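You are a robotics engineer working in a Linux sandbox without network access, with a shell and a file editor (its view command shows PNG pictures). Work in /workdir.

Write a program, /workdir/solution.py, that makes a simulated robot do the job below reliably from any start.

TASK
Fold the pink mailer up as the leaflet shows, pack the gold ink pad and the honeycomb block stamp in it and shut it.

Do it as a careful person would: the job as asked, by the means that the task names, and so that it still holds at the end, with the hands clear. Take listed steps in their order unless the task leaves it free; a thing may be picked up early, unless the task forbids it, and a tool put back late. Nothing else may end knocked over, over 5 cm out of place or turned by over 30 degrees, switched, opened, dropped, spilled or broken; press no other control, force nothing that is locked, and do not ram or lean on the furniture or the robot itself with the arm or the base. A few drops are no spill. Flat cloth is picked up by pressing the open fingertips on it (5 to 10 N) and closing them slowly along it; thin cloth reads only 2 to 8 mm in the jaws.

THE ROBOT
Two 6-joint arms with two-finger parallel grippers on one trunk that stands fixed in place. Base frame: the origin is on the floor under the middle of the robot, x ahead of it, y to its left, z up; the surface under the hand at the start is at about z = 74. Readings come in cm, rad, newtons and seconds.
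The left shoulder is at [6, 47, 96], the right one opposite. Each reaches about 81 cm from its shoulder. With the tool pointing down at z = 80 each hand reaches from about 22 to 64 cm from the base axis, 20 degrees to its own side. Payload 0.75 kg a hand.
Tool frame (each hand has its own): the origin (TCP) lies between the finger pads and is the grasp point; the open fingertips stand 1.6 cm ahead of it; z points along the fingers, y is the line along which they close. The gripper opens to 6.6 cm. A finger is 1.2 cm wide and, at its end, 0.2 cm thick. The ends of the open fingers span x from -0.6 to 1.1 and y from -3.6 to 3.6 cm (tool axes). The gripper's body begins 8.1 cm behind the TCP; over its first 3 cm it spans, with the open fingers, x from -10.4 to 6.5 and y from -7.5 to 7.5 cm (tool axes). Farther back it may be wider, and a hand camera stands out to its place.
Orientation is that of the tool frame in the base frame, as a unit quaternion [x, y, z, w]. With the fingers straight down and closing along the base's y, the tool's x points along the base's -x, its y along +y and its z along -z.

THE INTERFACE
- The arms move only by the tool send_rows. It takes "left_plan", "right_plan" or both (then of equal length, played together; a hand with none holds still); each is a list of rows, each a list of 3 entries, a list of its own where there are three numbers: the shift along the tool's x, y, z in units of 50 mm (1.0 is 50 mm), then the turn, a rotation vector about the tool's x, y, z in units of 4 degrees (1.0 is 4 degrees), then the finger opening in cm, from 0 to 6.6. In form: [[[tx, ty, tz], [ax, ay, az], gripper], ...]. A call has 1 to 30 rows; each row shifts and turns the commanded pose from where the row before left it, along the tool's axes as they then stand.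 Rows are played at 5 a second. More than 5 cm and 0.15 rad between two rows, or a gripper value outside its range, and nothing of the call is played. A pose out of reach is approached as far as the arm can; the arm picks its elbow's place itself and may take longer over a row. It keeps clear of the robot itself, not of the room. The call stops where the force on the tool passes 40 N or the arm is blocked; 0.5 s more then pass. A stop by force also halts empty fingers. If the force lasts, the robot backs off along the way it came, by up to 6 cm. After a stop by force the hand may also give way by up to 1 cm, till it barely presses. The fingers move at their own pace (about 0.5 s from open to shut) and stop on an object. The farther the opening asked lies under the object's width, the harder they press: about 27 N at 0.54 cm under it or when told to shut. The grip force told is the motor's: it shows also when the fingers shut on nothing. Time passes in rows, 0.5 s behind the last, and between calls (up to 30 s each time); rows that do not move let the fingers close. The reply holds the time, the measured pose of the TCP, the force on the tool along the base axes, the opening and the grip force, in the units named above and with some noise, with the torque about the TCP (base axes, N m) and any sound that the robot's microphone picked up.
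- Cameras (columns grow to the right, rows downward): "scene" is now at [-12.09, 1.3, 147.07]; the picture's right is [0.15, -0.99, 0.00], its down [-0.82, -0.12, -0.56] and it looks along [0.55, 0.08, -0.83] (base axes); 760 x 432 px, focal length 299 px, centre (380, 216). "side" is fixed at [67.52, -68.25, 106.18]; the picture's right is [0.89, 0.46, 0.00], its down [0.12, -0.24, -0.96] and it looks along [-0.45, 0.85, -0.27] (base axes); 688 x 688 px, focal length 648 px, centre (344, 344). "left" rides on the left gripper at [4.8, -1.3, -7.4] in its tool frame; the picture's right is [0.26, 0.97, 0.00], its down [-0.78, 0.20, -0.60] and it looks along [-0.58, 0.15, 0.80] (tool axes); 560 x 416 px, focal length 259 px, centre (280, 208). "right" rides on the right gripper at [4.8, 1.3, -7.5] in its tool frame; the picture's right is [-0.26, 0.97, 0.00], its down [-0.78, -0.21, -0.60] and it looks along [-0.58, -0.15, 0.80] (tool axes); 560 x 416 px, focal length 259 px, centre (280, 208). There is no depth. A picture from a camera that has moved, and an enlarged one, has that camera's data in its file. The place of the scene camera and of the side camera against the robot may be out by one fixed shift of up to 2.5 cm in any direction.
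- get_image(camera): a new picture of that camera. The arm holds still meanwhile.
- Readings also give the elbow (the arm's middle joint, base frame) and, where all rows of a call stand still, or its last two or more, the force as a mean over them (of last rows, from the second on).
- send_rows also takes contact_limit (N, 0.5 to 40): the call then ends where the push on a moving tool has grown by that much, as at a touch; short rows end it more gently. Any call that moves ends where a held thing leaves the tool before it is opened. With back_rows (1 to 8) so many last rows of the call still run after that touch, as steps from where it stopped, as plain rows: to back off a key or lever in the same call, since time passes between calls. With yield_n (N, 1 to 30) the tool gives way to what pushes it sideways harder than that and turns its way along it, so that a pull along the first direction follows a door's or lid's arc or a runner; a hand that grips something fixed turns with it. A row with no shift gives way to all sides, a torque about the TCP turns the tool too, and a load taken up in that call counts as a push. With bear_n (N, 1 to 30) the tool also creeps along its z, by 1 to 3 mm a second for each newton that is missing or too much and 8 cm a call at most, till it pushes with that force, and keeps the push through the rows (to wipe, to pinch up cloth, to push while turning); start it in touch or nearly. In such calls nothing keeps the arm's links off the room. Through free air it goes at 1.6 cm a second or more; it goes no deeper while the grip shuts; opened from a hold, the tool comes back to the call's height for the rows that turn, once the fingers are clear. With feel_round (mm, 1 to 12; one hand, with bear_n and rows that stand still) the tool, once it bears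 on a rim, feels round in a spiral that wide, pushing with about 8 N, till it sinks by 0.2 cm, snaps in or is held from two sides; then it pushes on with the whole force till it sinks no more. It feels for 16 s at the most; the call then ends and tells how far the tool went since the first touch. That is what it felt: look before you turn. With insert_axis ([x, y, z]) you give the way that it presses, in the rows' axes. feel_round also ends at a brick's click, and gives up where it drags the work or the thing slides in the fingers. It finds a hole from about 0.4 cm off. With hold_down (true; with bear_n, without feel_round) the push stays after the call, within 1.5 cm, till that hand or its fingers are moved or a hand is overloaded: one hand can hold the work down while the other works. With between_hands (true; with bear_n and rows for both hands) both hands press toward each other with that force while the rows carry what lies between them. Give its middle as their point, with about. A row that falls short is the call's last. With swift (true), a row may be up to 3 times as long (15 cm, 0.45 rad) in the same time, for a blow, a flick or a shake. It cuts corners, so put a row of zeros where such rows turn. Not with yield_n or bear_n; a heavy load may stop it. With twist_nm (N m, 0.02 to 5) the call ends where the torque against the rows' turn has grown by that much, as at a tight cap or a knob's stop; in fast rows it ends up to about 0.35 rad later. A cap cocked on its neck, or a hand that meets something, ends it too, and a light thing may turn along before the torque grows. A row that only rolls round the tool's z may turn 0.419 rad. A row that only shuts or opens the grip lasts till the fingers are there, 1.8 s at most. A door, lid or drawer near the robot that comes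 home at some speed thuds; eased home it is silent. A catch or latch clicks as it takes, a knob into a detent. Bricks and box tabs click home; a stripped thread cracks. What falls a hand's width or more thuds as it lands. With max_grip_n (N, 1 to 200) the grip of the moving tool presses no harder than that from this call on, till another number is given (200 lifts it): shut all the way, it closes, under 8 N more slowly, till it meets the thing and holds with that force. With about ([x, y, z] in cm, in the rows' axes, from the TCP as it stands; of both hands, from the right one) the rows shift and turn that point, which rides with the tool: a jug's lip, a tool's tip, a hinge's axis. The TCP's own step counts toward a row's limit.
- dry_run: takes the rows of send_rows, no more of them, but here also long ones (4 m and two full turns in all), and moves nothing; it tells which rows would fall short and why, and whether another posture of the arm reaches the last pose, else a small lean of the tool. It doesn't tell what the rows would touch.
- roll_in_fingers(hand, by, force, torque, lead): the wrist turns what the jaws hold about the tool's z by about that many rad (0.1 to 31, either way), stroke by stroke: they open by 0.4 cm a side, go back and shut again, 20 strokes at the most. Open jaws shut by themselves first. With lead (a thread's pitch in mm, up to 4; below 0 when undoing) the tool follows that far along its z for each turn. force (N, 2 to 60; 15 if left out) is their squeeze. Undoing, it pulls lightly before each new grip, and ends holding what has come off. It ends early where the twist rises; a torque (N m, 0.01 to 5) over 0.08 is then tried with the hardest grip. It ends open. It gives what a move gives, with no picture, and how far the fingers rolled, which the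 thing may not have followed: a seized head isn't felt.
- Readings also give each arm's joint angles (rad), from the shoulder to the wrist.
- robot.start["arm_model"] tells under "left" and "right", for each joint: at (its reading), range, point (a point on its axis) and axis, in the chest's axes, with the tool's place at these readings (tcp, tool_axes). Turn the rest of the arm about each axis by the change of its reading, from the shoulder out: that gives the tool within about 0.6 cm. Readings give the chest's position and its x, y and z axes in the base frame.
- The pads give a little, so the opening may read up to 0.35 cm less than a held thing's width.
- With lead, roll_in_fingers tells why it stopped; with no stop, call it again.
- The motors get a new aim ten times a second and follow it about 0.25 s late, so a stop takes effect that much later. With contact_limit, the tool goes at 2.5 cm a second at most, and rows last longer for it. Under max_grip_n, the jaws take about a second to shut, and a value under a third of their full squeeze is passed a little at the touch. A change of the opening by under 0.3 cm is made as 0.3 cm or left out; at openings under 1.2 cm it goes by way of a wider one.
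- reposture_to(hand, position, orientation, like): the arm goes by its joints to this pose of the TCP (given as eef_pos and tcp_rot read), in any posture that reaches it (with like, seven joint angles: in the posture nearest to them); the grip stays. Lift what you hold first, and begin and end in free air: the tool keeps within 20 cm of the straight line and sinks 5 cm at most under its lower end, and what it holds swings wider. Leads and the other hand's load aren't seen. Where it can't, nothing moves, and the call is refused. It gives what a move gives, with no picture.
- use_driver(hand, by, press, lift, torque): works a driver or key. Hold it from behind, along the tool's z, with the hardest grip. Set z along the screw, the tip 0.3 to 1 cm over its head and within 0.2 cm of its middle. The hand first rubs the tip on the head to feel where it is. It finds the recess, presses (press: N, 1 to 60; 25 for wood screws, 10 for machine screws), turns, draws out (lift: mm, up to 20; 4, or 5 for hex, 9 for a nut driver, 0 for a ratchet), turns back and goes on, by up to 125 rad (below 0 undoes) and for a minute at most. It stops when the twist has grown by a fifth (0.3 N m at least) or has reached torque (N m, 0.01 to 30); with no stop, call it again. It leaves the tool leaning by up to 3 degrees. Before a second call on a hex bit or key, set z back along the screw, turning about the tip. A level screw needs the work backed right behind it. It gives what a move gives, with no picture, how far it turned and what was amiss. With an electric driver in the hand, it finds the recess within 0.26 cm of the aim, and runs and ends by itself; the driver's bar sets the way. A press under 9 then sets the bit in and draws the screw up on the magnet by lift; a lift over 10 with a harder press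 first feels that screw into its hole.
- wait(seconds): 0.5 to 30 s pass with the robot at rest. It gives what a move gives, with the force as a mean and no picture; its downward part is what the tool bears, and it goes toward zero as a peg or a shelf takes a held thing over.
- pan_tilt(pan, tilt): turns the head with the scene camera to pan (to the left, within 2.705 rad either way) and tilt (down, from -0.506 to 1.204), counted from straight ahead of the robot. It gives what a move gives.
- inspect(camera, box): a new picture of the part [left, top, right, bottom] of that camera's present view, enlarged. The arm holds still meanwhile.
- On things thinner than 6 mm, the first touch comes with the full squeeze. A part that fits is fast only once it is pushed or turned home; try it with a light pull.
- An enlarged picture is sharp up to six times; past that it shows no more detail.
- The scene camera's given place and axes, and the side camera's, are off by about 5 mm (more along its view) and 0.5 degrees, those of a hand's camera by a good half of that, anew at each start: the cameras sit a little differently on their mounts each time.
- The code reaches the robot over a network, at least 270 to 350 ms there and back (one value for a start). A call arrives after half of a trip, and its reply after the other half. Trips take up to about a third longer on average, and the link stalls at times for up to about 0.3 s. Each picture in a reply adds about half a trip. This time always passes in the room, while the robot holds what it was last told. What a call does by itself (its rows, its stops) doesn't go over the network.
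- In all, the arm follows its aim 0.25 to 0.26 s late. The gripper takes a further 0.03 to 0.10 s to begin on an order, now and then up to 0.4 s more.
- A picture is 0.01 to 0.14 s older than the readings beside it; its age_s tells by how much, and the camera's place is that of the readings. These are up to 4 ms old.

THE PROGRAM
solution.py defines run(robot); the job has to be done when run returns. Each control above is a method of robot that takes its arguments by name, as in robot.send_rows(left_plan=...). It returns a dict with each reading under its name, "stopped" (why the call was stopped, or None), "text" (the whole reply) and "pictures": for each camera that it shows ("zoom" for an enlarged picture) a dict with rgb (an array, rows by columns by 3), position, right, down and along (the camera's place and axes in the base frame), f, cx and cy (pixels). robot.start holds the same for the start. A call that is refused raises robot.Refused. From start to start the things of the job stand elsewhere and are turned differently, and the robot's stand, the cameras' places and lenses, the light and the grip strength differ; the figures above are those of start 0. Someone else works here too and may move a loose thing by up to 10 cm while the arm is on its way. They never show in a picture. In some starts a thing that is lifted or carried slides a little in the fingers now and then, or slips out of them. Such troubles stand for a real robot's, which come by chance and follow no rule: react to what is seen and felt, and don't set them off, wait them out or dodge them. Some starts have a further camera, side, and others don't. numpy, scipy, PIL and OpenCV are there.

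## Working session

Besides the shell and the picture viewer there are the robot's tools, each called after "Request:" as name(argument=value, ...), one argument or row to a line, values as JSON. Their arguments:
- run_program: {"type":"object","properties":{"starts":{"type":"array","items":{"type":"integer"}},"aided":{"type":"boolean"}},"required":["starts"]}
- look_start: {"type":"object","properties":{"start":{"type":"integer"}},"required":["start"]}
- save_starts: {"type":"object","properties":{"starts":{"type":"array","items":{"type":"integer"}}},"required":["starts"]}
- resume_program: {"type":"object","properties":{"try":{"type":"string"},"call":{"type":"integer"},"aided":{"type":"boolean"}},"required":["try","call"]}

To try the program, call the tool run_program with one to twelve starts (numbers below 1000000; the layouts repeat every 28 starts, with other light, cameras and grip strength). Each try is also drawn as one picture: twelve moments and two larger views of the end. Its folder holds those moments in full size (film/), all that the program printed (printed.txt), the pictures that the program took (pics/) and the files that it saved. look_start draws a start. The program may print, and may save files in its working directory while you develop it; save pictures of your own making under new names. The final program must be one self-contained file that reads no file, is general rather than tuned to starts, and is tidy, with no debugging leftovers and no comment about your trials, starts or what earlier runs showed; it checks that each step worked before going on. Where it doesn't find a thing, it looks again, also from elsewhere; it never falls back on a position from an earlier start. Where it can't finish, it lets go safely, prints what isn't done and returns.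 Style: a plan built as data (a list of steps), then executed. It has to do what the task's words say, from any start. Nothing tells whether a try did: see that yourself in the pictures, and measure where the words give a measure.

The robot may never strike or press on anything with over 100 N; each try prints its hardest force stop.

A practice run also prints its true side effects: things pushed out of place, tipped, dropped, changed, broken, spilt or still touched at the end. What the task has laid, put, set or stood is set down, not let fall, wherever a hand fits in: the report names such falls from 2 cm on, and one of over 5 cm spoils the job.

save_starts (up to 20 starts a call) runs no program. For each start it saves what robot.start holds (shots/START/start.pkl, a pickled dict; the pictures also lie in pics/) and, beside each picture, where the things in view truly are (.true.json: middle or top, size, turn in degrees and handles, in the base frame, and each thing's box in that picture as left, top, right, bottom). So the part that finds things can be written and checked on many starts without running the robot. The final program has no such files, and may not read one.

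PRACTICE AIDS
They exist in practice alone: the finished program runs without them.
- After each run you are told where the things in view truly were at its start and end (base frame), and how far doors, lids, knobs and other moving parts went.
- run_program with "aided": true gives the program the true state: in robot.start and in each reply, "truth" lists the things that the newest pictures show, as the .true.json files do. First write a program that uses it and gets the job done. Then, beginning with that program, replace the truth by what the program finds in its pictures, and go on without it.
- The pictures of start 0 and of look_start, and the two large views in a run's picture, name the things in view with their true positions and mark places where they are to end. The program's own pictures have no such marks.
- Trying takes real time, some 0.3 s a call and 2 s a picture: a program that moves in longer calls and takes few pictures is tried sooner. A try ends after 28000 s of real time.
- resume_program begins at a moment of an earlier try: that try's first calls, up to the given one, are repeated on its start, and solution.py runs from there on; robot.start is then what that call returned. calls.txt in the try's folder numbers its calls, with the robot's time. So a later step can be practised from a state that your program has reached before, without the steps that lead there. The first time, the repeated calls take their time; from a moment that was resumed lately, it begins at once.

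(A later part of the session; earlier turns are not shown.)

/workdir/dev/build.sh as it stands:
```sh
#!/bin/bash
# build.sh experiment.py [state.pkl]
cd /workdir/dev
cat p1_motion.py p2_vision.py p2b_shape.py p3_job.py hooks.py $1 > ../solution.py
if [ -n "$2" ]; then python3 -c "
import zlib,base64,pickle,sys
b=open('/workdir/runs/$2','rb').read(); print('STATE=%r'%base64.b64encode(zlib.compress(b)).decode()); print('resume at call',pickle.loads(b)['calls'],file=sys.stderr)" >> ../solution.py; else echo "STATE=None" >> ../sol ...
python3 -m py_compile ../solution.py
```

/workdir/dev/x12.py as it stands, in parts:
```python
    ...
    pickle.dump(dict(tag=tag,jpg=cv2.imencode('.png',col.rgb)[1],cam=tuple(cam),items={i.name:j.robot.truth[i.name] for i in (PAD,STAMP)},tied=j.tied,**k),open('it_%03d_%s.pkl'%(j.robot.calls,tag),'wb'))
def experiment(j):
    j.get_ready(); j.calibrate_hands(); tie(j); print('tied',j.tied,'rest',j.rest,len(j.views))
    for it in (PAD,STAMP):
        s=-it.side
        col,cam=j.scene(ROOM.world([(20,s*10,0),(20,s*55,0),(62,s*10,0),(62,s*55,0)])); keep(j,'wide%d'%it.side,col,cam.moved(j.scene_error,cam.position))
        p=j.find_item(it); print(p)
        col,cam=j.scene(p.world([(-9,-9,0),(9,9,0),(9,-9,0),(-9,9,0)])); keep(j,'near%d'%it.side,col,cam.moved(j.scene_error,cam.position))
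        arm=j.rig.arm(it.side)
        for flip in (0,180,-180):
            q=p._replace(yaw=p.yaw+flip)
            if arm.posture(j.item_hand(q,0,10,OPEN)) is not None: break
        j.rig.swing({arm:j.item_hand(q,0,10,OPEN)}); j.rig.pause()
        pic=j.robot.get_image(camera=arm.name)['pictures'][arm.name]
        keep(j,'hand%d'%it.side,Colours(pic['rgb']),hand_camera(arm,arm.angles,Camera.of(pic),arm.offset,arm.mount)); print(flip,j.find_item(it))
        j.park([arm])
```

Request:
run_program(
  starts=[12,14,16,19,25,2,21,17],
  aided=true,
)

```text
start 12: the program ran to its end; ended at 147 s after 89 calls; force stops 0; side effects: none; picture: runs/056_start12/film.png
truly, at the start (base frame, cm): pink mailer middle [29.6, -13.9, 74.1], turned -97.0 degrees; gold ink pad middle [37.4, 27.8, 74.9], turned -120.0 degrees; pink mailer inside top [30.0, -13.9, 74.3], turned -97.0 degrees; honeycomb block stamp middle [35.0, -39.7, 74.9], turned 128.0 degrees; pink mailer left wall top middle [31.5, 1.8, 74.1], turned to 0.0 degrees (shut 90.0, open 0.0); pink mailer left inner wall middle [31.9, 5.1, 74.1], turned to 0.0 degrees (shut 90.0, open 0.0); pink mailer left outer wall middle [31.1, -1.6, 74.1], turned to -0.0 degrees (shut 90.0, open 0.0); pink mailer left front ear middle [22.2, -1.3, 74.1], turned to -0.0 degrees (shut 90.0, open 0.0); pink mailer right lid wing middle [46.0, -26.4, 74.1], turned to 0.0 degrees (shut 90.0, open 0.0); pink mailer left back ear middle [39.7, -3.4, 74.1], turned to 0.0 degrees (shut 90.0, open 0.0); pink mailer right back ear middle [37.0, -26.5, 74.1], turned to 0.0 degrees (shut 90.0, open 0.0); pink mailer right inner wall middle [27.3, -32.9, 74.1], turned to 0.0 degrees (shut 90.0, open 0.0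); pink mailer front wall middle [20.7, -12.8, 74.1], turned to 0.0 degrees (shut 90.0, open 0.0); pink mailer right wall top middle [27.7, -29.6, 74.1], turned to 0.0 degrees (shut 90.0, open 0.0); pink mailer right outer wall middle [28.1, -26.2, 74.1], turned to -0.0 degrees (shut 90.0, open 0.0); pink mailer back wall middle [38.5, -15.0, 74.1], turned to -0.0 degrees (shut 90.0, open 0.0)
truly, at the end (base frame, cm): pink mailer middle [29.6, -13.9, 74.1], turned -97.0 degrees; gold ink pad middle [37.4, 27.8, 74.9], turned -120.0 degrees; pink mailer inside top [30.0, -13.9, 74.3], turned -97.0 degrees; honeycomb block stamp middle [35.0, -39.7, 74.9], turned 128.0 degrees; pink mailer right inner wall middle [27.3, -32.9, 74.1], turned to 0.0 degrees (shut 90.0, open 0.0); pink mailer right wall top middle [27.7, -29.6, 74.1], turned to 0.0 degrees (shut 90.0, open 0.0); pink mailer right outer wall middle [28.1, -26.2, 74.1], turned to -0.0 degrees (shut 90.0, open 0.0); pink mailer right back ear middle [37.0, -26.5, 74.1], turned to 0.0 degrees (shut 90.0, open 0.0); pink mailer right front ear middle [19.4, -24.3, 74.1], turned to -0.0 degrees (shut 90.0, open 0.0); pink mailer right lid wing middle [46.0, -26.4, 74.1], turned to 0.0 degrees (shut 90.0, open 0.0); pink mailer back wall middle [38.5, -15.0, 74.1], turned to -0.0 degrees (shut 90.0, open 0.0); pink mailer front wall middle [20.7, -12.8, 74.1], turned to 0.0 degrees (shut 90.0, open 0.0); pink mailer lid middle [47.2, -16.0, 74.1], turned to -0.0 degrees (shut 90.0, open 0.0); napkin middle [58.1, 51.1, 76.7], its own corners [[47.9, 61.7, 78.5], [51.7, 48.0, 74.0], [67.2, 41.5, 74.8], [73.1, 49.6, 75.5]], 23% lying open; pink mailer left inner wall middle [31.9, 5.1, 74.1], turned to 0.0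 degrees (shut 90.0, open 0.0); pink mailer tuck flap middle [55.6, -17.0, 74.1], turned to -0.0 degrees (shut 90.0, open 0.0)
truly, parts that move: pink mailer left wall top turns from 90 (shut) to 0 (open) degrees: 0 at the start, 0 to 0 on the way, 0 at the end; pink mailer left inner wall turns from 90 (shut) to 0 (open) degrees: 0 at the start, 0 to 0 on the way, 0 at the end; pink mailer left outer wall turns from 90 (shut) to 0 (open) degrees: -0 at the start, -0 to -0 on the way, -0 at the end; pink mailer left front ear turns from 90 (shut) to 0 (open) degrees: -0 at the start, -0 to -0 on the way, -0 at the end; pink mailer right lid wing turns from 90 (shut) to 0 (open) degrees: 0 at the start, 0 to 0 on the way, 0 at the end; pink mailer left back ear turns from 90 (shut) to 0 (open) degrees: 0 at the start, 0 to 0 on the way, 0 at the end; pink mailer right back ear turns from 90 (shut) to 0 (open) degrees: 0 at the start, 0 to 0 on the way, 0 at the end; pink mailer right inner wall turns from 90 (shut) to 0 (open) degrees: 0 at the start, 0 to 0 on the way, 0 at the end
tied [-0.2  -0.23 -0.87] rest 0.4052913930577008 17
Traceback (most recent call last):
  File "solution.py", line 1151, in run
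    try: experiment(j)
         ~~~~~~~~~~^^^
  File "solution.py", line 1196, in experiment
    p=j.find_item(it); print(p)
      ^^^^^^^^^^^
AttributeError: 'Job' object has no attribute 'find_item'

start 14: the program ran to its end; ended at 153 s after 89 calls; force stops 0; side effects: none; picture: runs/056_start14/film.png
truly, at the start (base frame, cm): pink mailer middle [33.6, -3.1, 74.1], turned -103.0 degrees; gold ink pad middle [39.5, 29.9, 74.9], turned 158.0 degrees; pink mailer inside top [33.9, -3.2, 74.3], turned -103.0 degrees; honeycomb block stamp middle [45.9, -37.0, 74.9], turned 93.0 degrees; pink mailer left outer wall middle [36.4, 9.0, 74.1], turned to -0.0 degrees (shut 90.0, open 0.0); pink mailer left wall top middle [37.2, 12.3, 74.1], turned to 0.0 degrees (shut 90.0, open 0.0); pink mailer left front ear middle [27.6, 10.2, 74.1], turned to -0.0 degrees (shut 90.0, open 0.0); pink mailer left inner wall middle [37.9, 15.5, 74.1], turned to 0.0 degrees (shut 90.0, open 0.0); pink mailer left back ear middle [44.8, 6.2, 74.1], turned to 0.0 degrees (shut 90.0, open 0.0); pink mailer front wall middle [24.9, -1.0, 74.1], turned to 0.0 degrees (shut 90.0, open 0.0); pink mailer back wall middle [42.3, -5.1, 74.1], turned to -0.0 degrees (shut 90.0, open 0.0); pink mailer left lid wing middle [53.3, 3.0, 74.1], turned to 0.0 degrees (shut 90.0, open 0.0); pink mailer right wall top middle [30.0, -18.4, 74.1], turned to 0.0 degrees (shut 90.0, open 0.0); pink mailer right outer wall middle [30.7, -15.2, 74.1], turned to -0.0 degrees (shut 90.0, open 0.0); pink mailer right inner wall middle [29.2, -21.7, 74.1], turned to 0.0 degrees (shut 90.0, open 0.0); pink mailer right back ear middle [39.5, -16.4, 74.1], turned to 0.0 degrees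 (shut 90.0, open 0.0)
truly, at the end (base frame, cm): pink mailer middle [33.6, -3.1, 74.1], turned -103.0 degrees; gold ink pad middle [39.5, 29.9, 74.9], turned 158.0 degrees; pink mailer inside top [33.9, -3.2, 74.3], turned -103.0 degrees; honeycomb block stamp middle [45.9, -37.0, 74.9], turned 93.0 degrees; pink mailer right inner wall middle [29.2, -21.7, 74.1], turned to 0.0 degrees (shut 90.0, open 0.0); pink mailer right wall top middle [30.0, -18.4, 74.1], turned to 0.0 degrees (shut 90.0, open 0.0); pink mailer right outer wall middle [30.7, -15.2, 74.1], turned to -0.0 degrees (shut 90.0, open 0.0); pink mailer left inner wall middle [37.9, 15.5, 74.1], turned to 0.0 degrees (shut 90.0, open 0.0); pink mailer right back ear middle [39.5, -16.4, 74.1], turned to 0.0 degrees (shut 90.0, open 0.0); pink mailer left wall top middle [37.2, 12.3, 74.1], turned to 0.0 degrees (shut 90.0, open 0.0); pink mailer right front ear middle [22.3, -12.4, 74.1], turned to -0.0 degrees (shut 90.0, open 0.0); pink mailer left front ear middle [27.6, 10.2, 74.1], turned to -0.0 degrees (shut 90.0, open 0.0); pink mailer right lid wing middle [48.5, -17.3, 74.1], turned to 0.0 degrees (shut 90.0, open 0.0); pink mailer left outer wall middle [36.4, 9.0, 74.1], turned to -0.0 degrees (shut 90.0, open 0.0); napkin middle [63.1, 51.1, 76.7], its own corners [[52.9, 61.7, 78.5], [56.7, 48.0, 74.0], [72.2, 41.5, 74.8], [78.1, 49.6, 75.5]], 23% lying open; pink mailer left back ear middle [44.8, 6.2, 74.1], turned to 0.0 degrees (shut 90.0, open 0.0)
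truly, parts that move: pink mailer left outer wall turns from 90 (shut) to 0 (open) degrees: -0 at the start, -0 to -0 on the way, -0 at the end; pink mailer left wall top turns from 90 (shut) to 0 (open) degrees: 0 at the start, 0 to 0 on the way, 0 at the end; pink mailer left front ear turns from 90 (shut) to 0 (open) degrees: -0 at the start, -0 to -0 on the way, -0 at the end; pink mailer left inner wall turns from 90 (shut) to 0 (open) degrees: 0 at the start, 0 to 0 on the way, 0 at the end; pink mailer left back ear turns from 90 (shut) to 0 (open) degrees: 0 at the start, 0 to 0 on the way, 0 at the end; pink mailer front wall turns from 90 (shut) to 0 (open) degrees: 0 at the start, 0 to 0 on the way, 0 at the end; pink mailer back wall turns from 90 (shut) to 0 (open) degrees: -0 at the start, -0 to -0 on the way, -0 at the end; pink mailer left lid wing turns from 90 (shut) to 0 (open) degrees: 0 at the start, 0 to 0 on the way, 0 at the end
tied [-0.19  0.04  0.35] rest 0.3477579195557553 17
Traceback (most recent call last):
  File "solution.py", line 1151, in run
    try: experiment(j)
         ~~~~~~~~~~^^^
  File "solution.py", line 1196, in experiment
    p=j.find_item(it); print(p)
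      ^^^^^^^^^^^
AttributeError: 'Job' object has no attribute 'find_item'

start 16: the program ran to its end; ended at 159 s after 89 calls; force stops 0; side effects: none; picture: runs/056_start16/film.png
truly, at the start (base frame, cm): pink mailer middle [27.0, -15.3, 74.1], turned -95.0 degrees; gold ink pad middle [40.5, 29.0, 74.9], turned -165.0 degrees; pink mailer inside top [27.4, -15.3, 74.3], turned -95.0 degrees; honeycomb block stamp middle [37.0, -38.1, 74.9], turned -62.0 degrees; pink mailer left inner wall middle [28.8, 3.7, 74.1], turned to 0.0 degrees (shut 90.0, open 0.0); pink mailer left wall top middle [28.5, 0.4, 74.1], turned to 0.0 degrees (shut 90.0, open 0.0); pink mailer left back ear middle [36.8, -4.6, 74.1], turned to 0.0 degrees (shut 90.0, open 0.0); pink mailer left outer wall middle [28.1, -3.0, 74.1], turned to -0.0 degrees (shut 90.0, open 0.0); pink mailer right back ear middle [34.7, -27.7, 74.1], turned to 0.0 degrees (shut 90.0, open 0.0); pink mailer right inner wall middle [25.2, -34.3, 74.1], turned to 0.0 degrees (shut 90.0, open 0.0); pink mailer right wall top middle [25.5, -31.0, 74.1], turned to 0.0 degrees (shut 90.0, open 0.0); pink mailer right outer wall middle [25.8, -27.7, 74.1], turned to -0.0 degrees (shut 90.0, open 0.0); pink mailer left lid wing middle [45.7, -6.5, 74.1], turned to 0.0 degrees (shut 90.0, open 0.0); pink mailer right lid wing middle [43.8, -27.4, 74.1], turned to 0.0 degrees (shut 90.0, open 0.0); pink mailer left front ear middle [19.3, -2.9, 74.1], turned to -0.0 degrees (shut 90.0, open 0.0); pink mailer back wall middle [35.9, -16.1, 74.1], turned to -0.0 degrees (shut 90.0, open 0.0)
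truly, at the end (base frame, cm): pink mailer middle [27.0, -15.3, 74.1], turned -95.0 degrees; gold ink pad middle [40.5, 29.0, 74.9], turned -165.0 degrees; pink mailer inside top [27.4, -15.3, 74.3], turned -95.0 degrees; honeycomb block stamp middle [37.0, -38.1, 74.9], turned -62.0 degrees; pink mailer right inner wall middle [25.2, -34.3, 74.1], turned to 0.0 degrees (shut 90.0, open 0.0); pink mailer right wall top middle [25.5, -31.0, 74.1], turned to 0.0 degrees (shut 90.0, open 0.0); pink mailer right outer wall middle [25.8, -27.7, 74.1], turned to -0.0 degrees (shut 90.0, open 0.0); pink mailer right back ear middle [34.7, -27.7, 74.1], turned to 0.0 degrees (shut 90.0, open 0.0); pink mailer right front ear middle [17.1, -26.1, 74.1], turned to -0.0 degrees (shut 90.0, open 0.0); pink mailer right lid wing middle [43.8, -27.4, 74.1], turned to 0.0 degrees (shut 90.0, open 0.0); pink mailer back wall middle [35.9, -16.1, 74.1], turned to -0.0 degrees (shut 90.0, open 0.0); pink mailer lid middle [44.7, -16.9, 74.1], turned to -0.0 degrees (shut 90.0, open 0.0); pink mailer front wall middle [18.1, -14.5, 74.1], turned to 0.0 degrees (shut 90.0, open 0.0); napkin middle [58.1, 51.1, 76.7], its own corners [[47.9, 61.7, 78.5], [51.7, 48.0, 74.0], [67.2, 41.5, 74.8], [73.1, 49.6, 75.5]], 23% lying open; pink mailer tuck flap middle [53.0, -17.7, 74.1], turned to -0.0 degrees (shut 90.0, open 0.0); pink mailer left back ear middle [36.8, -4.6, 74.1], turned to 0.0 degrees (shut 90.0, open 0.0)
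truly, parts that move: pink mailer left inner wall turns from 90 (shut) to 0 (open) degrees: 0 at the start, 0 to 0 on the way, 0 at the end; pink mailer left wall top turns from 90 (shut) to 0 (open) degrees: 0 at the start, 0 to 0 on the way, 0 at the end; pink mailer left back ear turns from 90 (shut) to 0 (open) degrees: 0 at the start, 0 to 0 on the way, 0 at the end; pink mailer left outer wall turns from 90 (shut) to 0 (open) degrees: -0 at the start, -0 to -0 on the way, -0 at the end; pink mailer right back ear turns from 90 (shut) to 0 (open) degrees: 0 at the start, 0 to 0 on the way, 0 at the end; pink mailer right inner wall turns from 90 (shut) to 0 (open) degrees: 0 at the start, 0 to 0 on the way, 0 at the end; pink mailer right wall top turns from 90 (shut) to 0 (open) degrees: 0 at the start, 0 to 0 on the way, 0 at the end; pink mailer right outer wall turns from 90 (shut) to 0 (open) degrees: -0 at the start, -0 to -0 on the way, -0 at the end
tied [0.24 0.36 0.  ] rest 0.3899490967423387 17
Traceback (most recent call last):
  File "solution.py", line 1151, in run
    try: experiment(j)
         ~~~~~~~~~~^^^
  File "solution.py", line 1196, in experiment
    p=j.find_item(it); print(p)
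      ^^^^^^^^^^^
AttributeError: 'Job' object has no attribute 'find_item'

start 19: the program ran to its end; ended at 149 s after 89 calls; force stops 0; side effects: none; picture: runs/056_start19/film.png
truly, at the start (base frame, cm): pink mailer middle [30.8, 8.0, 74.1], turned -105.0 degrees; gold ink pad middle [47.1, 34.5, 74.9], turned 77.0 degrees; pink mailer inside top [31.2, 7.9, 74.3], turned -105.0 degrees; honeycomb block stamp middle [37.5, -25.7, 74.9], turned 162.0 degrees; pink mailer right outer wall middle [27.6, -4.0, 74.1], turned to -0.0 degrees (shut 90.0, open 0.0); pink mailer right wall top middle [26.7, -7.2, 74.1], turned to 0.0 degrees (shut 90.0, open 0.0); pink mailer right inner wall middle [25.8, -10.5, 74.1], turned to 0.0 degrees (shut 90.0, open 0.0); pink mailer right back ear middle [36.3, -5.5, 74.1], turned to 0.0 degrees (shut 90.0, open 0.0); pink mailer left wall top middle [34.9, 23.2, 74.1], turned to 0.0 degrees (shut 90.0, open 0.0); pink mailer left inner wall middle [35.8, 26.4, 74.1], turned to 0.0 degrees (shut 90.0, open 0.0); pink mailer left outer wall middle [34.1, 20.0, 74.1], turned to -0.0 degrees (shut 90.0, open 0.0); pink mailer right front ear middle [19.3, -0.9, 74.1], turned to -0.0 degrees (shut 90.0, open 0.0); pink mailer left front ear middle [25.3, 21.5, 74.1], turned to -0.0 degrees (shut 90.0, open 0.0); pink mailer left back ear middle [42.4, 16.9, 74.1], turned to 0.0 degrees (shut 90.0, open 0.0); pink mailer back wall middle [39.5, 5.6, 74.1], turned to -0.0 degrees (shut 90.0, open 0.0); pink mailer front wall middle [22.2, 10.3, 74.1], turned to 0.0 degrees (shut 90.0, open 0.0)
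truly, at the end (base frame, cm): pink mailer middle [30.8, 8.0, 74.1], turned -105.0 degrees; gold ink pad middle [47.1, 34.5, 74.9], turned 77.0 degrees; pink mailer inside top [31.2, 7.9, 74.3], turned -105.0 degrees; honeycomb block stamp middle [37.5, -25.7, 74.9], turned 162.0 degrees; pink mailer left inner wall middle [35.8, 26.4, 74.1], turned to 0.0 degrees (shut 90.0, open 0.0); pink mailer left wall top middle [34.9, 23.2, 74.1], turned to 0.0 degrees (shut 90.0, open 0.0); pink mailer left front ear middle [25.3, 21.5, 74.1], turned to -0.0 degrees (shut 90.0, open 0.0); pink mailer left outer wall middle [34.1, 20.0, 74.1], turned to -0.0 degrees (shut 90.0, open 0.0); pink mailer left back ear middle [42.4, 16.9, 74.1], turned to 0.0 degrees (shut 90.0, open 0.0); pink mailer right inner wall middle [25.8, -10.5, 74.1], turned to 0.0 degrees (shut 90.0, open 0.0); pink mailer front wall middle [22.2, 10.3, 74.1], turned to 0.0 degrees (shut 90.0, open 0.0); pink mailer right wall top middle [26.7, -7.2, 74.1], turned to 0.0 degrees (shut 90.0, open 0.0); pink mailer left lid wing middle [50.8, 13.4, 74.1], turned to 0.0 degrees (shut 90.0, open 0.0); pink mailer right back ear middle [36.3, -5.5, 74.1], turned to 0.0 degrees (shut 90.0, open 0.0); pink mailer right outer wall middle [27.6, -4.0, 74.1], turned to -0.0 degrees (shut 90.0, open 0.0); pink mailer back wall middle [39.5, 5.6, 74.1], turned to -0.0 degrees (shut 90.0, open 0.0)
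truly, parts that move: pink mailer right outer wall turns from 90 (shut) to 0 (open) degrees: -0 at the start, -0 to -0 on the way, -0 at the end; pink mailer right wall top turns from 90 (shut) to 0 (open) degrees: 0 at the start, 0 to 0 on the way, 0 at the end; pink mailer right inner wall turns from 90 (shut) to 0 (open) degrees: 0 at the start, 0 to 0 on the way, 0 at the end; pink mailer right back ear turns from 90 (shut) to 0 (open) degrees: 0 at the start, 0 to 0 on the way, 0 at the end; pink mailer left wall top turns from 90 (shut) to 0 (open) degrees: 0 at the start, 0 to 0 on the way, 0 at the end; pink mailer left inner wall turns from 90 (shut) to 0 (open) degrees: 0 at the start, 0 to 0 on the way, 0 at the end; pink mailer left outer wall turns from 90 (shut) to 0 (open) degrees: -0 at the start, -0 to -0 on the way, -0 at the end; pink mailer right front ear turns from 90 (shut) to 0 (open) degrees: -0 at the start, -0 to -0 on the way, -0 at the end
tied [ 0.43 -0.18 -0.31] rest 0.3657571564084021 17
Traceback (most recent call last):
  File "solution.py", line 1151, in run
    try: experiment(j)
         ~~~~~~~~~~^^^
  File "solution.py", line 1196, in experiment
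    p=j.find_item(it); print(p)
      ^^^^^^^^^^^
AttributeError: 'Job' object has no attribute 'find_item'

start 25: the program ran to its end; ended at 157 s after 89 calls; force stops 0; side effects: none; picture: runs/056_start25/film.png
truly, at the start (base frame, cm): pink mailer middle [36.5, -8.2, 74.1], turned -109.0 degrees; gold ink pad middle [51.6, 23.6, 74.9], turned -27.0 degrees; pink mailer inside top [36.9, -8.3, 74.3], turned -109.0 degrees; honeycomb block stamp middle [51.0, -37.2, 74.9], turned 4.0 degrees; pink mailer left front ear middle [31.9, 5.6, 74.1], turned to -0.0 degrees (shut 90.0, open 0.0); pink mailer right outer wall middle [32.6, -19.9, 74.1], turned to -0.0 degrees (shut 90.0, open 0.0); pink mailer right front ear middle [24.5, -16.4, 74.1], turned to -0.0 degrees (shut 90.0, open 0.0); pink mailer right wall top middle [31.5, -23.1, 74.1], turned to 0.0 degrees (shut 90.0, open 0.0); pink mailer right inner wall middle [30.4, -26.3, 74.1], turned to 0.0 degrees (shut 90.0, open 0.0); pink mailer front wall middle [28.1, -5.3, 74.1], turned to 0.0 degrees (shut 90.0, open 0.0); pink mailer left outer wall middle [40.5, 3.6, 74.1], turned to -0.0 degrees (shut 90.0, open 0.0); pink mailer right back ear middle [41.2, -22.0, 74.1], turned to 0.0 degrees (shut 90.0, open 0.0); pink mailer left wall top middle [41.6, 6.8, 74.1], turned to 0.0 degrees (shut 90.0, open 0.0); pink mailer left inner wall middle [42.7, 9.9, 74.1], turned to 0.0 degrees (shut 90.0, open 0.0); pink mailer back wall middle [45.0, -11.0, 74.1], turned to -0.0 degrees (shut 90.0, open 0.0); pink mailer left back ear middle [48.6, 0.0, 74.1], turned to 0.0 degrees (shut 90.0, open 0.0)
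truly, at the end (base frame, cm): pink mailer middle [36.5, -8.2, 74.1], turned -109.0 degrees; gold ink pad middle [51.6, 23.6, 74.9], turned -27.0 degrees; pink mailer inside top [36.9, -8.3, 74.3], turned -109.0 degrees; honeycomb block stamp middle [51.0, -37.2, 74.9], turned 4.0 degrees; pink mailer right inner wall middle [30.4, -26.3, 74.1], turned to 0.0 degrees (shut 90.0, open 0.0); pink mailer right wall top middle [31.5, -23.1, 74.1], turned to 0.0 degrees (shut 90.0, open 0.0); pink mailer right outer wall middle [32.6, -19.9, 74.1], turned to -0.0 degrees (shut 90.0, open 0.0); pink mailer right back ear middle [41.2, -22.0, 74.1], turned to 0.0 degrees (shut 90.0, open 0.0); pink mailer right front ear middle [24.5, -16.4, 74.1], turned to -0.0 degrees (shut 90.0, open 0.0); pink mailer right lid wing middle [50.1, -23.8, 74.1], turned to 0.0 degrees (shut 90.0, open 0.0); pink mailer left inner wall middle [42.7, 9.9, 74.1], turned to 0.0 degrees (shut 90.0, open 0.0); pink mailer back wall middle [45.0, -11.0, 74.1], turned to -0.0 degrees (shut 90.0, open 0.0); pink mailer left front ear middle [31.9, 5.6, 74.1], turned to -0.0 degrees (shut 90.0, open 0.0); pink mailer front wall middle [28.1, -5.3, 74.1], turned to 0.0 degrees (shut 90.0, open 0.0); pink mailer left wall top middle [41.6, 6.8, 74.1], turned to 0.0 degrees (shut 90.0, open 0.0); pink mailer lid middle [53.4, -13.9, 74.1], turned to -0.0 degrees (shut 90.0, open 0.0)
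truly, parts that move: pink mailer left front ear turns from 90 (shut) to 0 (open) degrees: -0 at the start, -0 to -0 on the way, -0 at the end; pink mailer right outer wall turns from 90 (shut) to 0 (open) degrees: -0 at the start, -0 to -0 on the way, -0 at the end; pink mailer right front ear turns from 90 (shut) to 0 (open) degrees: -0 at the start, -0 to -0 on the way, -0 at the end; pink mailer right wall top turns from 90 (shut) to 0 (open) degrees: 0 at the start, 0 to 0 on the way, 0 at the end; pink mailer right inner wall turns from 90 (shut) to 0 (open) degrees: 0 at the start, 0 to 0 on the way, 0 at the end; pink mailer front wall turns from 90 (shut) to 0 (open) degrees: 0 at the start, 0 to 0 on the way, 0 at the end; pink mailer left outer wall turns from 90 (shut) to 0 (open) degrees: -0 at the start, -0 to -0 on the way, -0 at the end; pink mailer right back ear turns from 90 (shut) to 0 (open) degrees: 0 at the start, 0 to 0 on the way, 0 at the end
tied [0.52 0.29 0.32] rest 0.33837765178727885 17
Traceback (most recent call last):
  File "solution.py", line 1151, in run
    try: experiment(j)
         ~~~~~~~~~~^^^
  File "solution.py", line 1196, in experiment
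    p=j.find_item(it); print(p)
      ^^^^^^^^^^^
AttributeError: 'Job' object has no attribute 'find_item'

start 2: the program ran to its end; ended at 158 s after 89 calls; force stops 0; side effects: none; picture: runs/056_start2/film.png
truly, at the start (base frame, cm): pink mailer middle [35.4, 0.7, 74.1], turned -120.0 degrees; gold ink pad middle [45.2, 31.0, 74.9], turned -143.0 degrees; pink mailer inside top [35.8, 0.5, 74.3], turned -120.0 degrees; honeycomb block stamp middle [46.5, -35.9, 74.9], turned 25.0 degrees; pink mailer right back ear middle [37.1, -13.8, 74.1], turned to 0.0 degrees (shut 90.0, open 0.0); pink mailer right lid wing middle [45.5, -17.4, 74.1], turned to 0.0 degrees (shut 90.0, open 0.0); pink mailer back wall middle [43.1, -3.9, 74.1], turned to -0.0 degrees (shut 90.0, open 0.0); pink mailer right outer wall middle [29.1, -10.0, 74.1], turned to -0.0 degrees (shut 90.0, open 0.0); pink mailer right wall top middle [27.4, -12.9, 74.1], turned to 0.0 degrees (shut 90.0, open 0.0); pink mailer lid middle [50.7, -8.3, 74.1], turned to -0.0 degrees (shut 90.0, open 0.0); pink mailer right inner wall middle [25.7, -15.8, 74.1], turned to 0.0 degrees (shut 90.0, open 0.0); pink mailer tuck flap middle [58.0, -12.6, 74.1], turned to -0.0 degrees (shut 90.0, open 0.0); pink mailer left front ear middle [33.7, 15.2, 74.1], turned to -0.0 degrees (shut 90.0, open 0.0); pink mailer right front ear middle [21.9, -4.8, 74.1], turned to -0.0 degrees (shut 90.0, open 0.0); pink mailer front wall middle [27.7, 5.2, 74.1], turned to 0.0 degrees (shut 90.0, open 0.0); pink mailer left outer wall middle [41.7, 11.4, 74.1], turned to -0.0 degrees (shut 90.0, open 0.0)
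truly, at the end (base frame, cm): pink mailer middle [35.4, 0.7, 74.1], turned -120.0 degrees; gold ink pad middle [45.2, 31.0, 74.9], turned -143.0 degrees; pink mailer inside top [35.8, 0.5, 74.3], turned -120.0 degrees; honeycomb block stamp middle [46.5, -35.9, 74.9], turned 25.0 degrees; pink mailer right inner wall middle [25.7, -15.8, 74.1], turned to 0.0 degrees (shut 90.0, open 0.0); pink mailer left front ear middle [33.7, 15.2, 74.1], turned to -0.0 degrees (shut 90.0, open 0.0); pink mailer right wall top middle [27.4, -12.9, 74.1], turned to 0.0 degrees (shut 90.0, open 0.0); pink mailer right back ear middle [37.1, -13.8, 74.1], turned to 0.0 degrees (shut 90.0, open 0.0); pink mailer left inner wall middle [45.1, 17.2, 74.1], turned to 0.0 degrees (shut 90.0, open 0.0); pink mailer right lid wing middle [45.5, -17.4, 74.1], turned to 0.0 degrees (shut 90.0, open 0.0); pink mailer left wall top middle [43.4, 14.3, 74.1], turned to 0.0 degrees (shut 90.0, open 0.0); pink mailer right outer wall middle [29.1, -10.0, 74.1], turned to -0.0 degrees (shut 90.0, open 0.0); pink mailer left outer wall middle [41.7, 11.4, 74.1], turned to -0.0 degrees (shut 90.0, open 0.0); pink mailer front wall middle [27.7, 5.2, 74.1], turned to 0.0 degrees (shut 90.0, open 0.0); pink mailer right front ear middle [21.9, -4.8, 74.1], turned to -0.0 degrees (shut 90.0, open 0.0); pink mailer lid middle [50.7, -8.3, 74.1], turned to -0.0 degrees (shut 90.0, open 0.0)
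truly, parts that move: pink mailer right back ear turns from 90 (shut) to 0 (open) degrees: 0 at the start, 0 to 0 on the way, 0 at the end; pink mailer right lid wing turns from 90 (shut) to 0 (open) degrees: 0 at the start, 0 to 0 on the way, 0 at the end; pink mailer back wall turns from 90 (shut) to 0 (open) degrees: -0 at the start, -0 to -0 on the way, -0 at the end; pink mailer right outer wall turns from 90 (shut) to 0 (open) degrees: -0 at the start, -0 to -0 on the way, -0 at the end; pink mailer right wall top turns from 90 (shut) to 0 (open) degrees: 0 at the start, 0 to 0 on the way, 0 at the end; pink mailer lid turns from 90 (shut) to 0 (open) degrees: -0 at the start, -0 to -0 on the way, -0 at the end; pink mailer right inner wall turns from 90 (shut) to 0 (open) degrees: 0 at the start, 0 to 0 on the way, 0 at the end; pink mailer tuck flap turns from 90 (shut) to 0 (open) degrees: -0 at the start, -0 to -0 on the way, -0 at the end
tied [-0.09 -0.31 -0.48] rest 0.3444213801225615 17
Traceback (most recent call last):
  File "solution.py", line 1151, in run
    try: experiment(j)
         ~~~~~~~~~~^^^
  File "solution.py", line 1196, in experiment
    p=j.find_item(it); print(p)
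      ^^^^^^^^^^^
AttributeError: 'Job' object has no attribute 'find_item'

start 21: the program ran to its end; ended at 153 s after 89 calls; force stops 0; side effects: none; picture: runs/056_start21/film.png
truly, at the start (base frame, cm): pink mailer middle [29.9, 4.0, 74.1], turned -60.0 degrees; gold ink pad middle [34.6, 35.7, 74.9], turned 146.0 degrees; pink mailer inside top [30.2, 4.2, 74.3], turned -60.0 degrees; honeycomb block stamp middle [40.0, -22.8, 74.9], turned -111.0 degrees; pink mailer left lid wing middle [40.1, 22.0, 74.1], turned to 0.0 degrees (shut 90.0, open 0.0); pink mailer right front ear middle [28.1, -10.5, 74.1], turned to -0.0 degrees (shut 90.0, open 0.0); pink mailer left back ear middle [31.7, 18.5, 74.1], turned to 0.0 degrees (shut 90.0, open 0.0); pink mailer right outer wall middle [36.1, -6.7, 74.1], turned to -0.0 degrees (shut 90.0, open 0.0); pink mailer front wall middle [22.2, -0.5, 74.1], turned to 0.0 degrees (shut 90.0, open 0.0); pink mailer tuck flap middle [52.5, 17.1, 74.1], turned to -0.0 degrees (shut 90.0, open 0.0); pink mailer lid middle [45.2, 12.9, 74.1], turned to -0.0 degrees (shut 90.0, open 0.0); pink mailer right wall top middle [37.8, -9.7, 74.1], turned to 0.0 degrees (shut 90.0, open 0.0); pink mailer right inner wall middle [39.5, -12.5, 74.1], turned to 0.0 degrees (shut 90.0, open 0.0); pink mailer right back ear middle [43.3, -1.6, 74.1], turned to 0.0 degrees (shut 90.0, open 0.0); pink mailer back wall middle [37.6, 8.5, 74.1], turned to -0.0 degrees (shut 90.0, open 0.0); pink mailer left wall top middle [22.0, 17.6, 74.1], turned to 0.0 degrees (shut 90.0, open 0.0)
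truly, at the end (base frame, cm): pink mailer middle [29.9, 4.0, 74.1], turned -60.0 degrees; gold ink pad middle [34.6, 35.7, 74.9], turned 146.0 degrees; pink mailer inside top [30.2, 4.2, 74.3], turned -60.0 degrees; honeycomb block stamp middle [40.0, -22.8, 74.9], turned -111.0 degrees; pink mailer left lid wing middle [40.1, 22.0, 74.1], turned to 0.0 degrees (shut 90.0, open 0.0); pink mailer left back ear middle [31.7, 18.5, 74.1], turned to 0.0 degrees (shut 90.0, open 0.0); pink mailer left inner wall middle [20.3, 20.5, 74.1], turned to 0.0 degrees (shut 90.0, open 0.0); pink mailer left wall top middle [22.0, 17.6, 74.1], turned to 0.0 degrees (shut 90.0, open 0.0); pink mailer left outer wall middle [23.7, 14.7, 74.1], turned to -0.0 degrees (shut 90.0, open 0.0); pink mailer right inner wall middle [39.5, -12.5, 74.1], turned to 0.0 degrees (shut 90.0, open 0.0); pink mailer right front ear middle [28.1, -10.5, 74.1], turned to -0.0 degrees (shut 90.0, open 0.0); pink mailer right wall top middle [37.8, -9.7, 74.1], turned to 0.0 degrees (shut 90.0, open 0.0); pink mailer lid middle [45.2, 12.9, 74.1], turned to -0.0 degrees (shut 90.0, open 0.0); pink mailer back wall middle [37.6, 8.5, 74.1], turned to -0.0 degrees (shut 90.0, open 0.0); pink mailer tuck flap middle [52.5, 17.1, 74.1], turned to -0.0 degrees (shut 90.0, open 0.0); pink mailer left front ear middle [16.4, 9.6, 74.1], turned to -0.0 degrees (shut 90.0, open 0.0)
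truly, parts that move: pink mailer left lid wing turns from 90 (shut) to 0 (open) degrees: 0 at the start, 0 to 0 on the way, 0 at the end; pink mailer right front ear turns from 90 (shut) to 0 (open) degrees: -0 at the start, -0 to -0 on the way, -0 at the end; pink mailer left back ear turns from 90 (shut) to 0 (open) degrees: 0 at the start, 0 to 0 on the way, 0 at the end; pink mailer right outer wall turns from 90 (shut) to 0 (open) degrees: -0 at the start, -0 to -0 on the way, -0 at the end; pink mailer front wall turns from 90 (shut) to 0 (open) degrees: 0 at the start, 0 to 0 on the way, 0 at the end; pink mailer tuck flap turns from 90 (shut) to 0 (open) degrees: -0 at the start, -0 to -0 on the way, -0 at the end; pink mailer lid turns from 90 (shut) to 0 (open) degrees: -0 at the start, -0 to -0 on the way, -0 at the end; pink mailer right wall top turns from 90 (shut) to 0 (open) degrees: 0 at the start, 0 to 0 on the way, 0 at the end
tied [0.09 0.09 0.  ] rest 0.36725455037301047 17
Traceback (most recent call last):
  File "solution.py", line 1151, in run
    try: experiment(j)
         ~~~~~~~~~~^^^
  File "solution.py", line 1196, in experiment
    p=j.find_item(it); print(p)
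      ^^^^^^^^^^^
AttributeError: 'Job' object has no attribute 'find_item'

start 17: the program ran to its end; ended at 146 s after 89 calls; force stops 0; side effects: none; picture: runs/056_start17/film.png
truly, at the start (base frame, cm): pink mailer middle [35.4, 4.5, 74.1], turned -58.0 degrees; gold ink pad middle [52.6, 37.3, 74.9], turned 97.0 degrees; pink mailer inside top [35.7, 4.8, 74.3], turned -58.0 degrees; honeycomb block stamp middle [49.9, -30.6, 74.9], turned -128.0 degrees; pink mailer left lid wing middle [45.0, 22.8, 74.1], turned to 0.0 degrees (shut 90.0, open 0.0); pink mailer right front ear middle [34.0, -10.0, 74.1], turned to -0.0 degrees (shut 90.0, open 0.0); pink mailer left back ear middle [36.7, 19.1, 74.1], turned to 0.0 degrees (shut 90.0, open 0.0); pink mailer right outer wall middle [41.9, -6.0, 74.1], turned to -0.0 degrees (shut 90.0, open 0.0); pink mailer right wall top middle [43.7, -8.9, 74.1], turned to 0.0 degrees (shut 90.0, open 0.0); pink mailer front wall middle [27.8, -0.2, 74.1], turned to 0.0 degrees (shut 90.0, open 0.0); pink mailer right inner wall middle [45.4, -11.7, 74.1], turned to 0.0 degrees (shut 90.0, open 0.0); pink mailer lid middle [50.5, 13.9, 74.1], turned to -0.0 degrees (shut 90.0, open 0.0); pink mailer left wall top middle [27.1, 18.0, 74.1], turned to 0.0 degrees (shut 90.0, open 0.0); pink mailer left outer wall middle [28.8, 15.1, 74.1], turned to -0.0 degrees (shut 90.0, open 0.0); pink mailer left inner wall middle [25.3, 20.8, 74.1], turned to 0.0 degrees (shut 90.0, open 0.0); pink mailer back wall middle [43.0, 9.3, 74.1], turned to -0.0 degrees (shut 90.0, open 0.0)
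truly, at the end (base frame, cm): pink mailer middle [35.4, 4.5, 74.1], turned -58.0 degrees; gold ink pad middle [52.6, 37.3, 74.9], turned 97.0 degrees; pink mailer inside top [35.7, 4.8, 74.3], turned -58.0 degrees; honeycomb block stamp middle [49.9, -30.6, 74.9], turned -128.0 degrees; pink mailer left inner wall middle [25.3, 20.8, 74.1], turned to 0.0 degrees (shut 90.0, open 0.0); pink mailer left wall top middle [27.1, 18.0, 74.1], turned to 0.0 degrees (shut 90.0, open 0.0); pink mailer left back ear middle [36.7, 19.1, 74.1], turned to 0.0 degrees (shut 90.0, open 0.0); pink mailer left lid wing middle [45.0, 22.8, 74.1], turned to 0.0 degrees (shut 90.0, open 0.0); pink mailer left outer wall middle [28.8, 15.1, 74.1], turned to -0.0 degrees (shut 90.0, open 0.0); pink mailer right front ear middle [34.0, -10.0, 74.1], turned to -0.0 degrees (shut 90.0, open 0.0); pink mailer left front ear middle [21.8, 9.8, 74.1], turned to -0.0 degrees (shut 90.0, open 0.0); pink mailer right inner wall middle [45.4, -11.7, 74.1], turned to 0.0 degrees (shut 90.0, open 0.0); pink mailer back wall middle [43.0, 9.3, 74.1], turned to -0.0 degrees (shut 90.0, open 0.0); pink mailer lid middle [50.5, 13.9, 74.1], turned to -0.0 degrees (shut 90.0, open 0.0); pink mailer right wall top middle [43.7, -8.9, 74.1], turned to 0.0 degrees (shut 90.0, open 0.0); pink mailer tuck flap middle [57.6, 18.3, 74.1], turned to -0.0 degrees (shut 90.0, open 0.0)
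truly, parts that move: pink mailer left lid wing turns from 90 (shut) to 0 (open) degrees: 0 at the start, 0 to 0 on the way, 0 at the end; pink mailer right front ear turns from 90 (shut) to 0 (open) degrees: -0 at the start, -0 to -0 on the way, -0 at the end; pink mailer left back ear turns from 90 (shut) to 0 (open) degrees: 0 at the start, 0 to 0 on the way, 0 at the end; pink mailer right outer wall turns from 90 (shut) to 0 (open) degrees: -0 at the start, -0 to -0 on the way, -0 at the end; pink mailer right wall top turns from 90 (shut) to 0 (open) degrees: 0 at the start, 0 to 0 on the way, 0 at the end; pink mailer front wall turns from 90 (shut) to 0 (open) degrees: 0 at the start, 0 to 0 on the way, 0 at the end; pink mailer right inner wall turns from 90 (shut) to 0 (open) degrees: 0 at the start, 0 to 0 on the way, 0 at the end; pink mailer lid turns from 90 (shut) to 0 (open) degrees: -0 at the start, -0 to -0 on the way, -0 at the end
tied [-0.31  0.22  0.49] rest 0.34421405592176124 17
Traceback (most recent call last):
  File "solution.py", line 1151, in run
    try: experiment(j)
         ~~~~~~~~~~^^^
  File "solution.py", line 1196, in experiment
    p=j.find_item(it); print(p)
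      ^^^^^^^^^^^
AttributeError: 'Job' object has no attribute 'find_item'
```

```bash
cd /workdir/dev; sed -i 's/^def experiment(j):/Job.find_item=lambda j,item: Frame(*(np.add(titem(j,item.name),np.r_[j.tied[:2],0])))\ndef experiment(j):/' x12.py; ./build.sh x12.py
```

```text
(no output)
```

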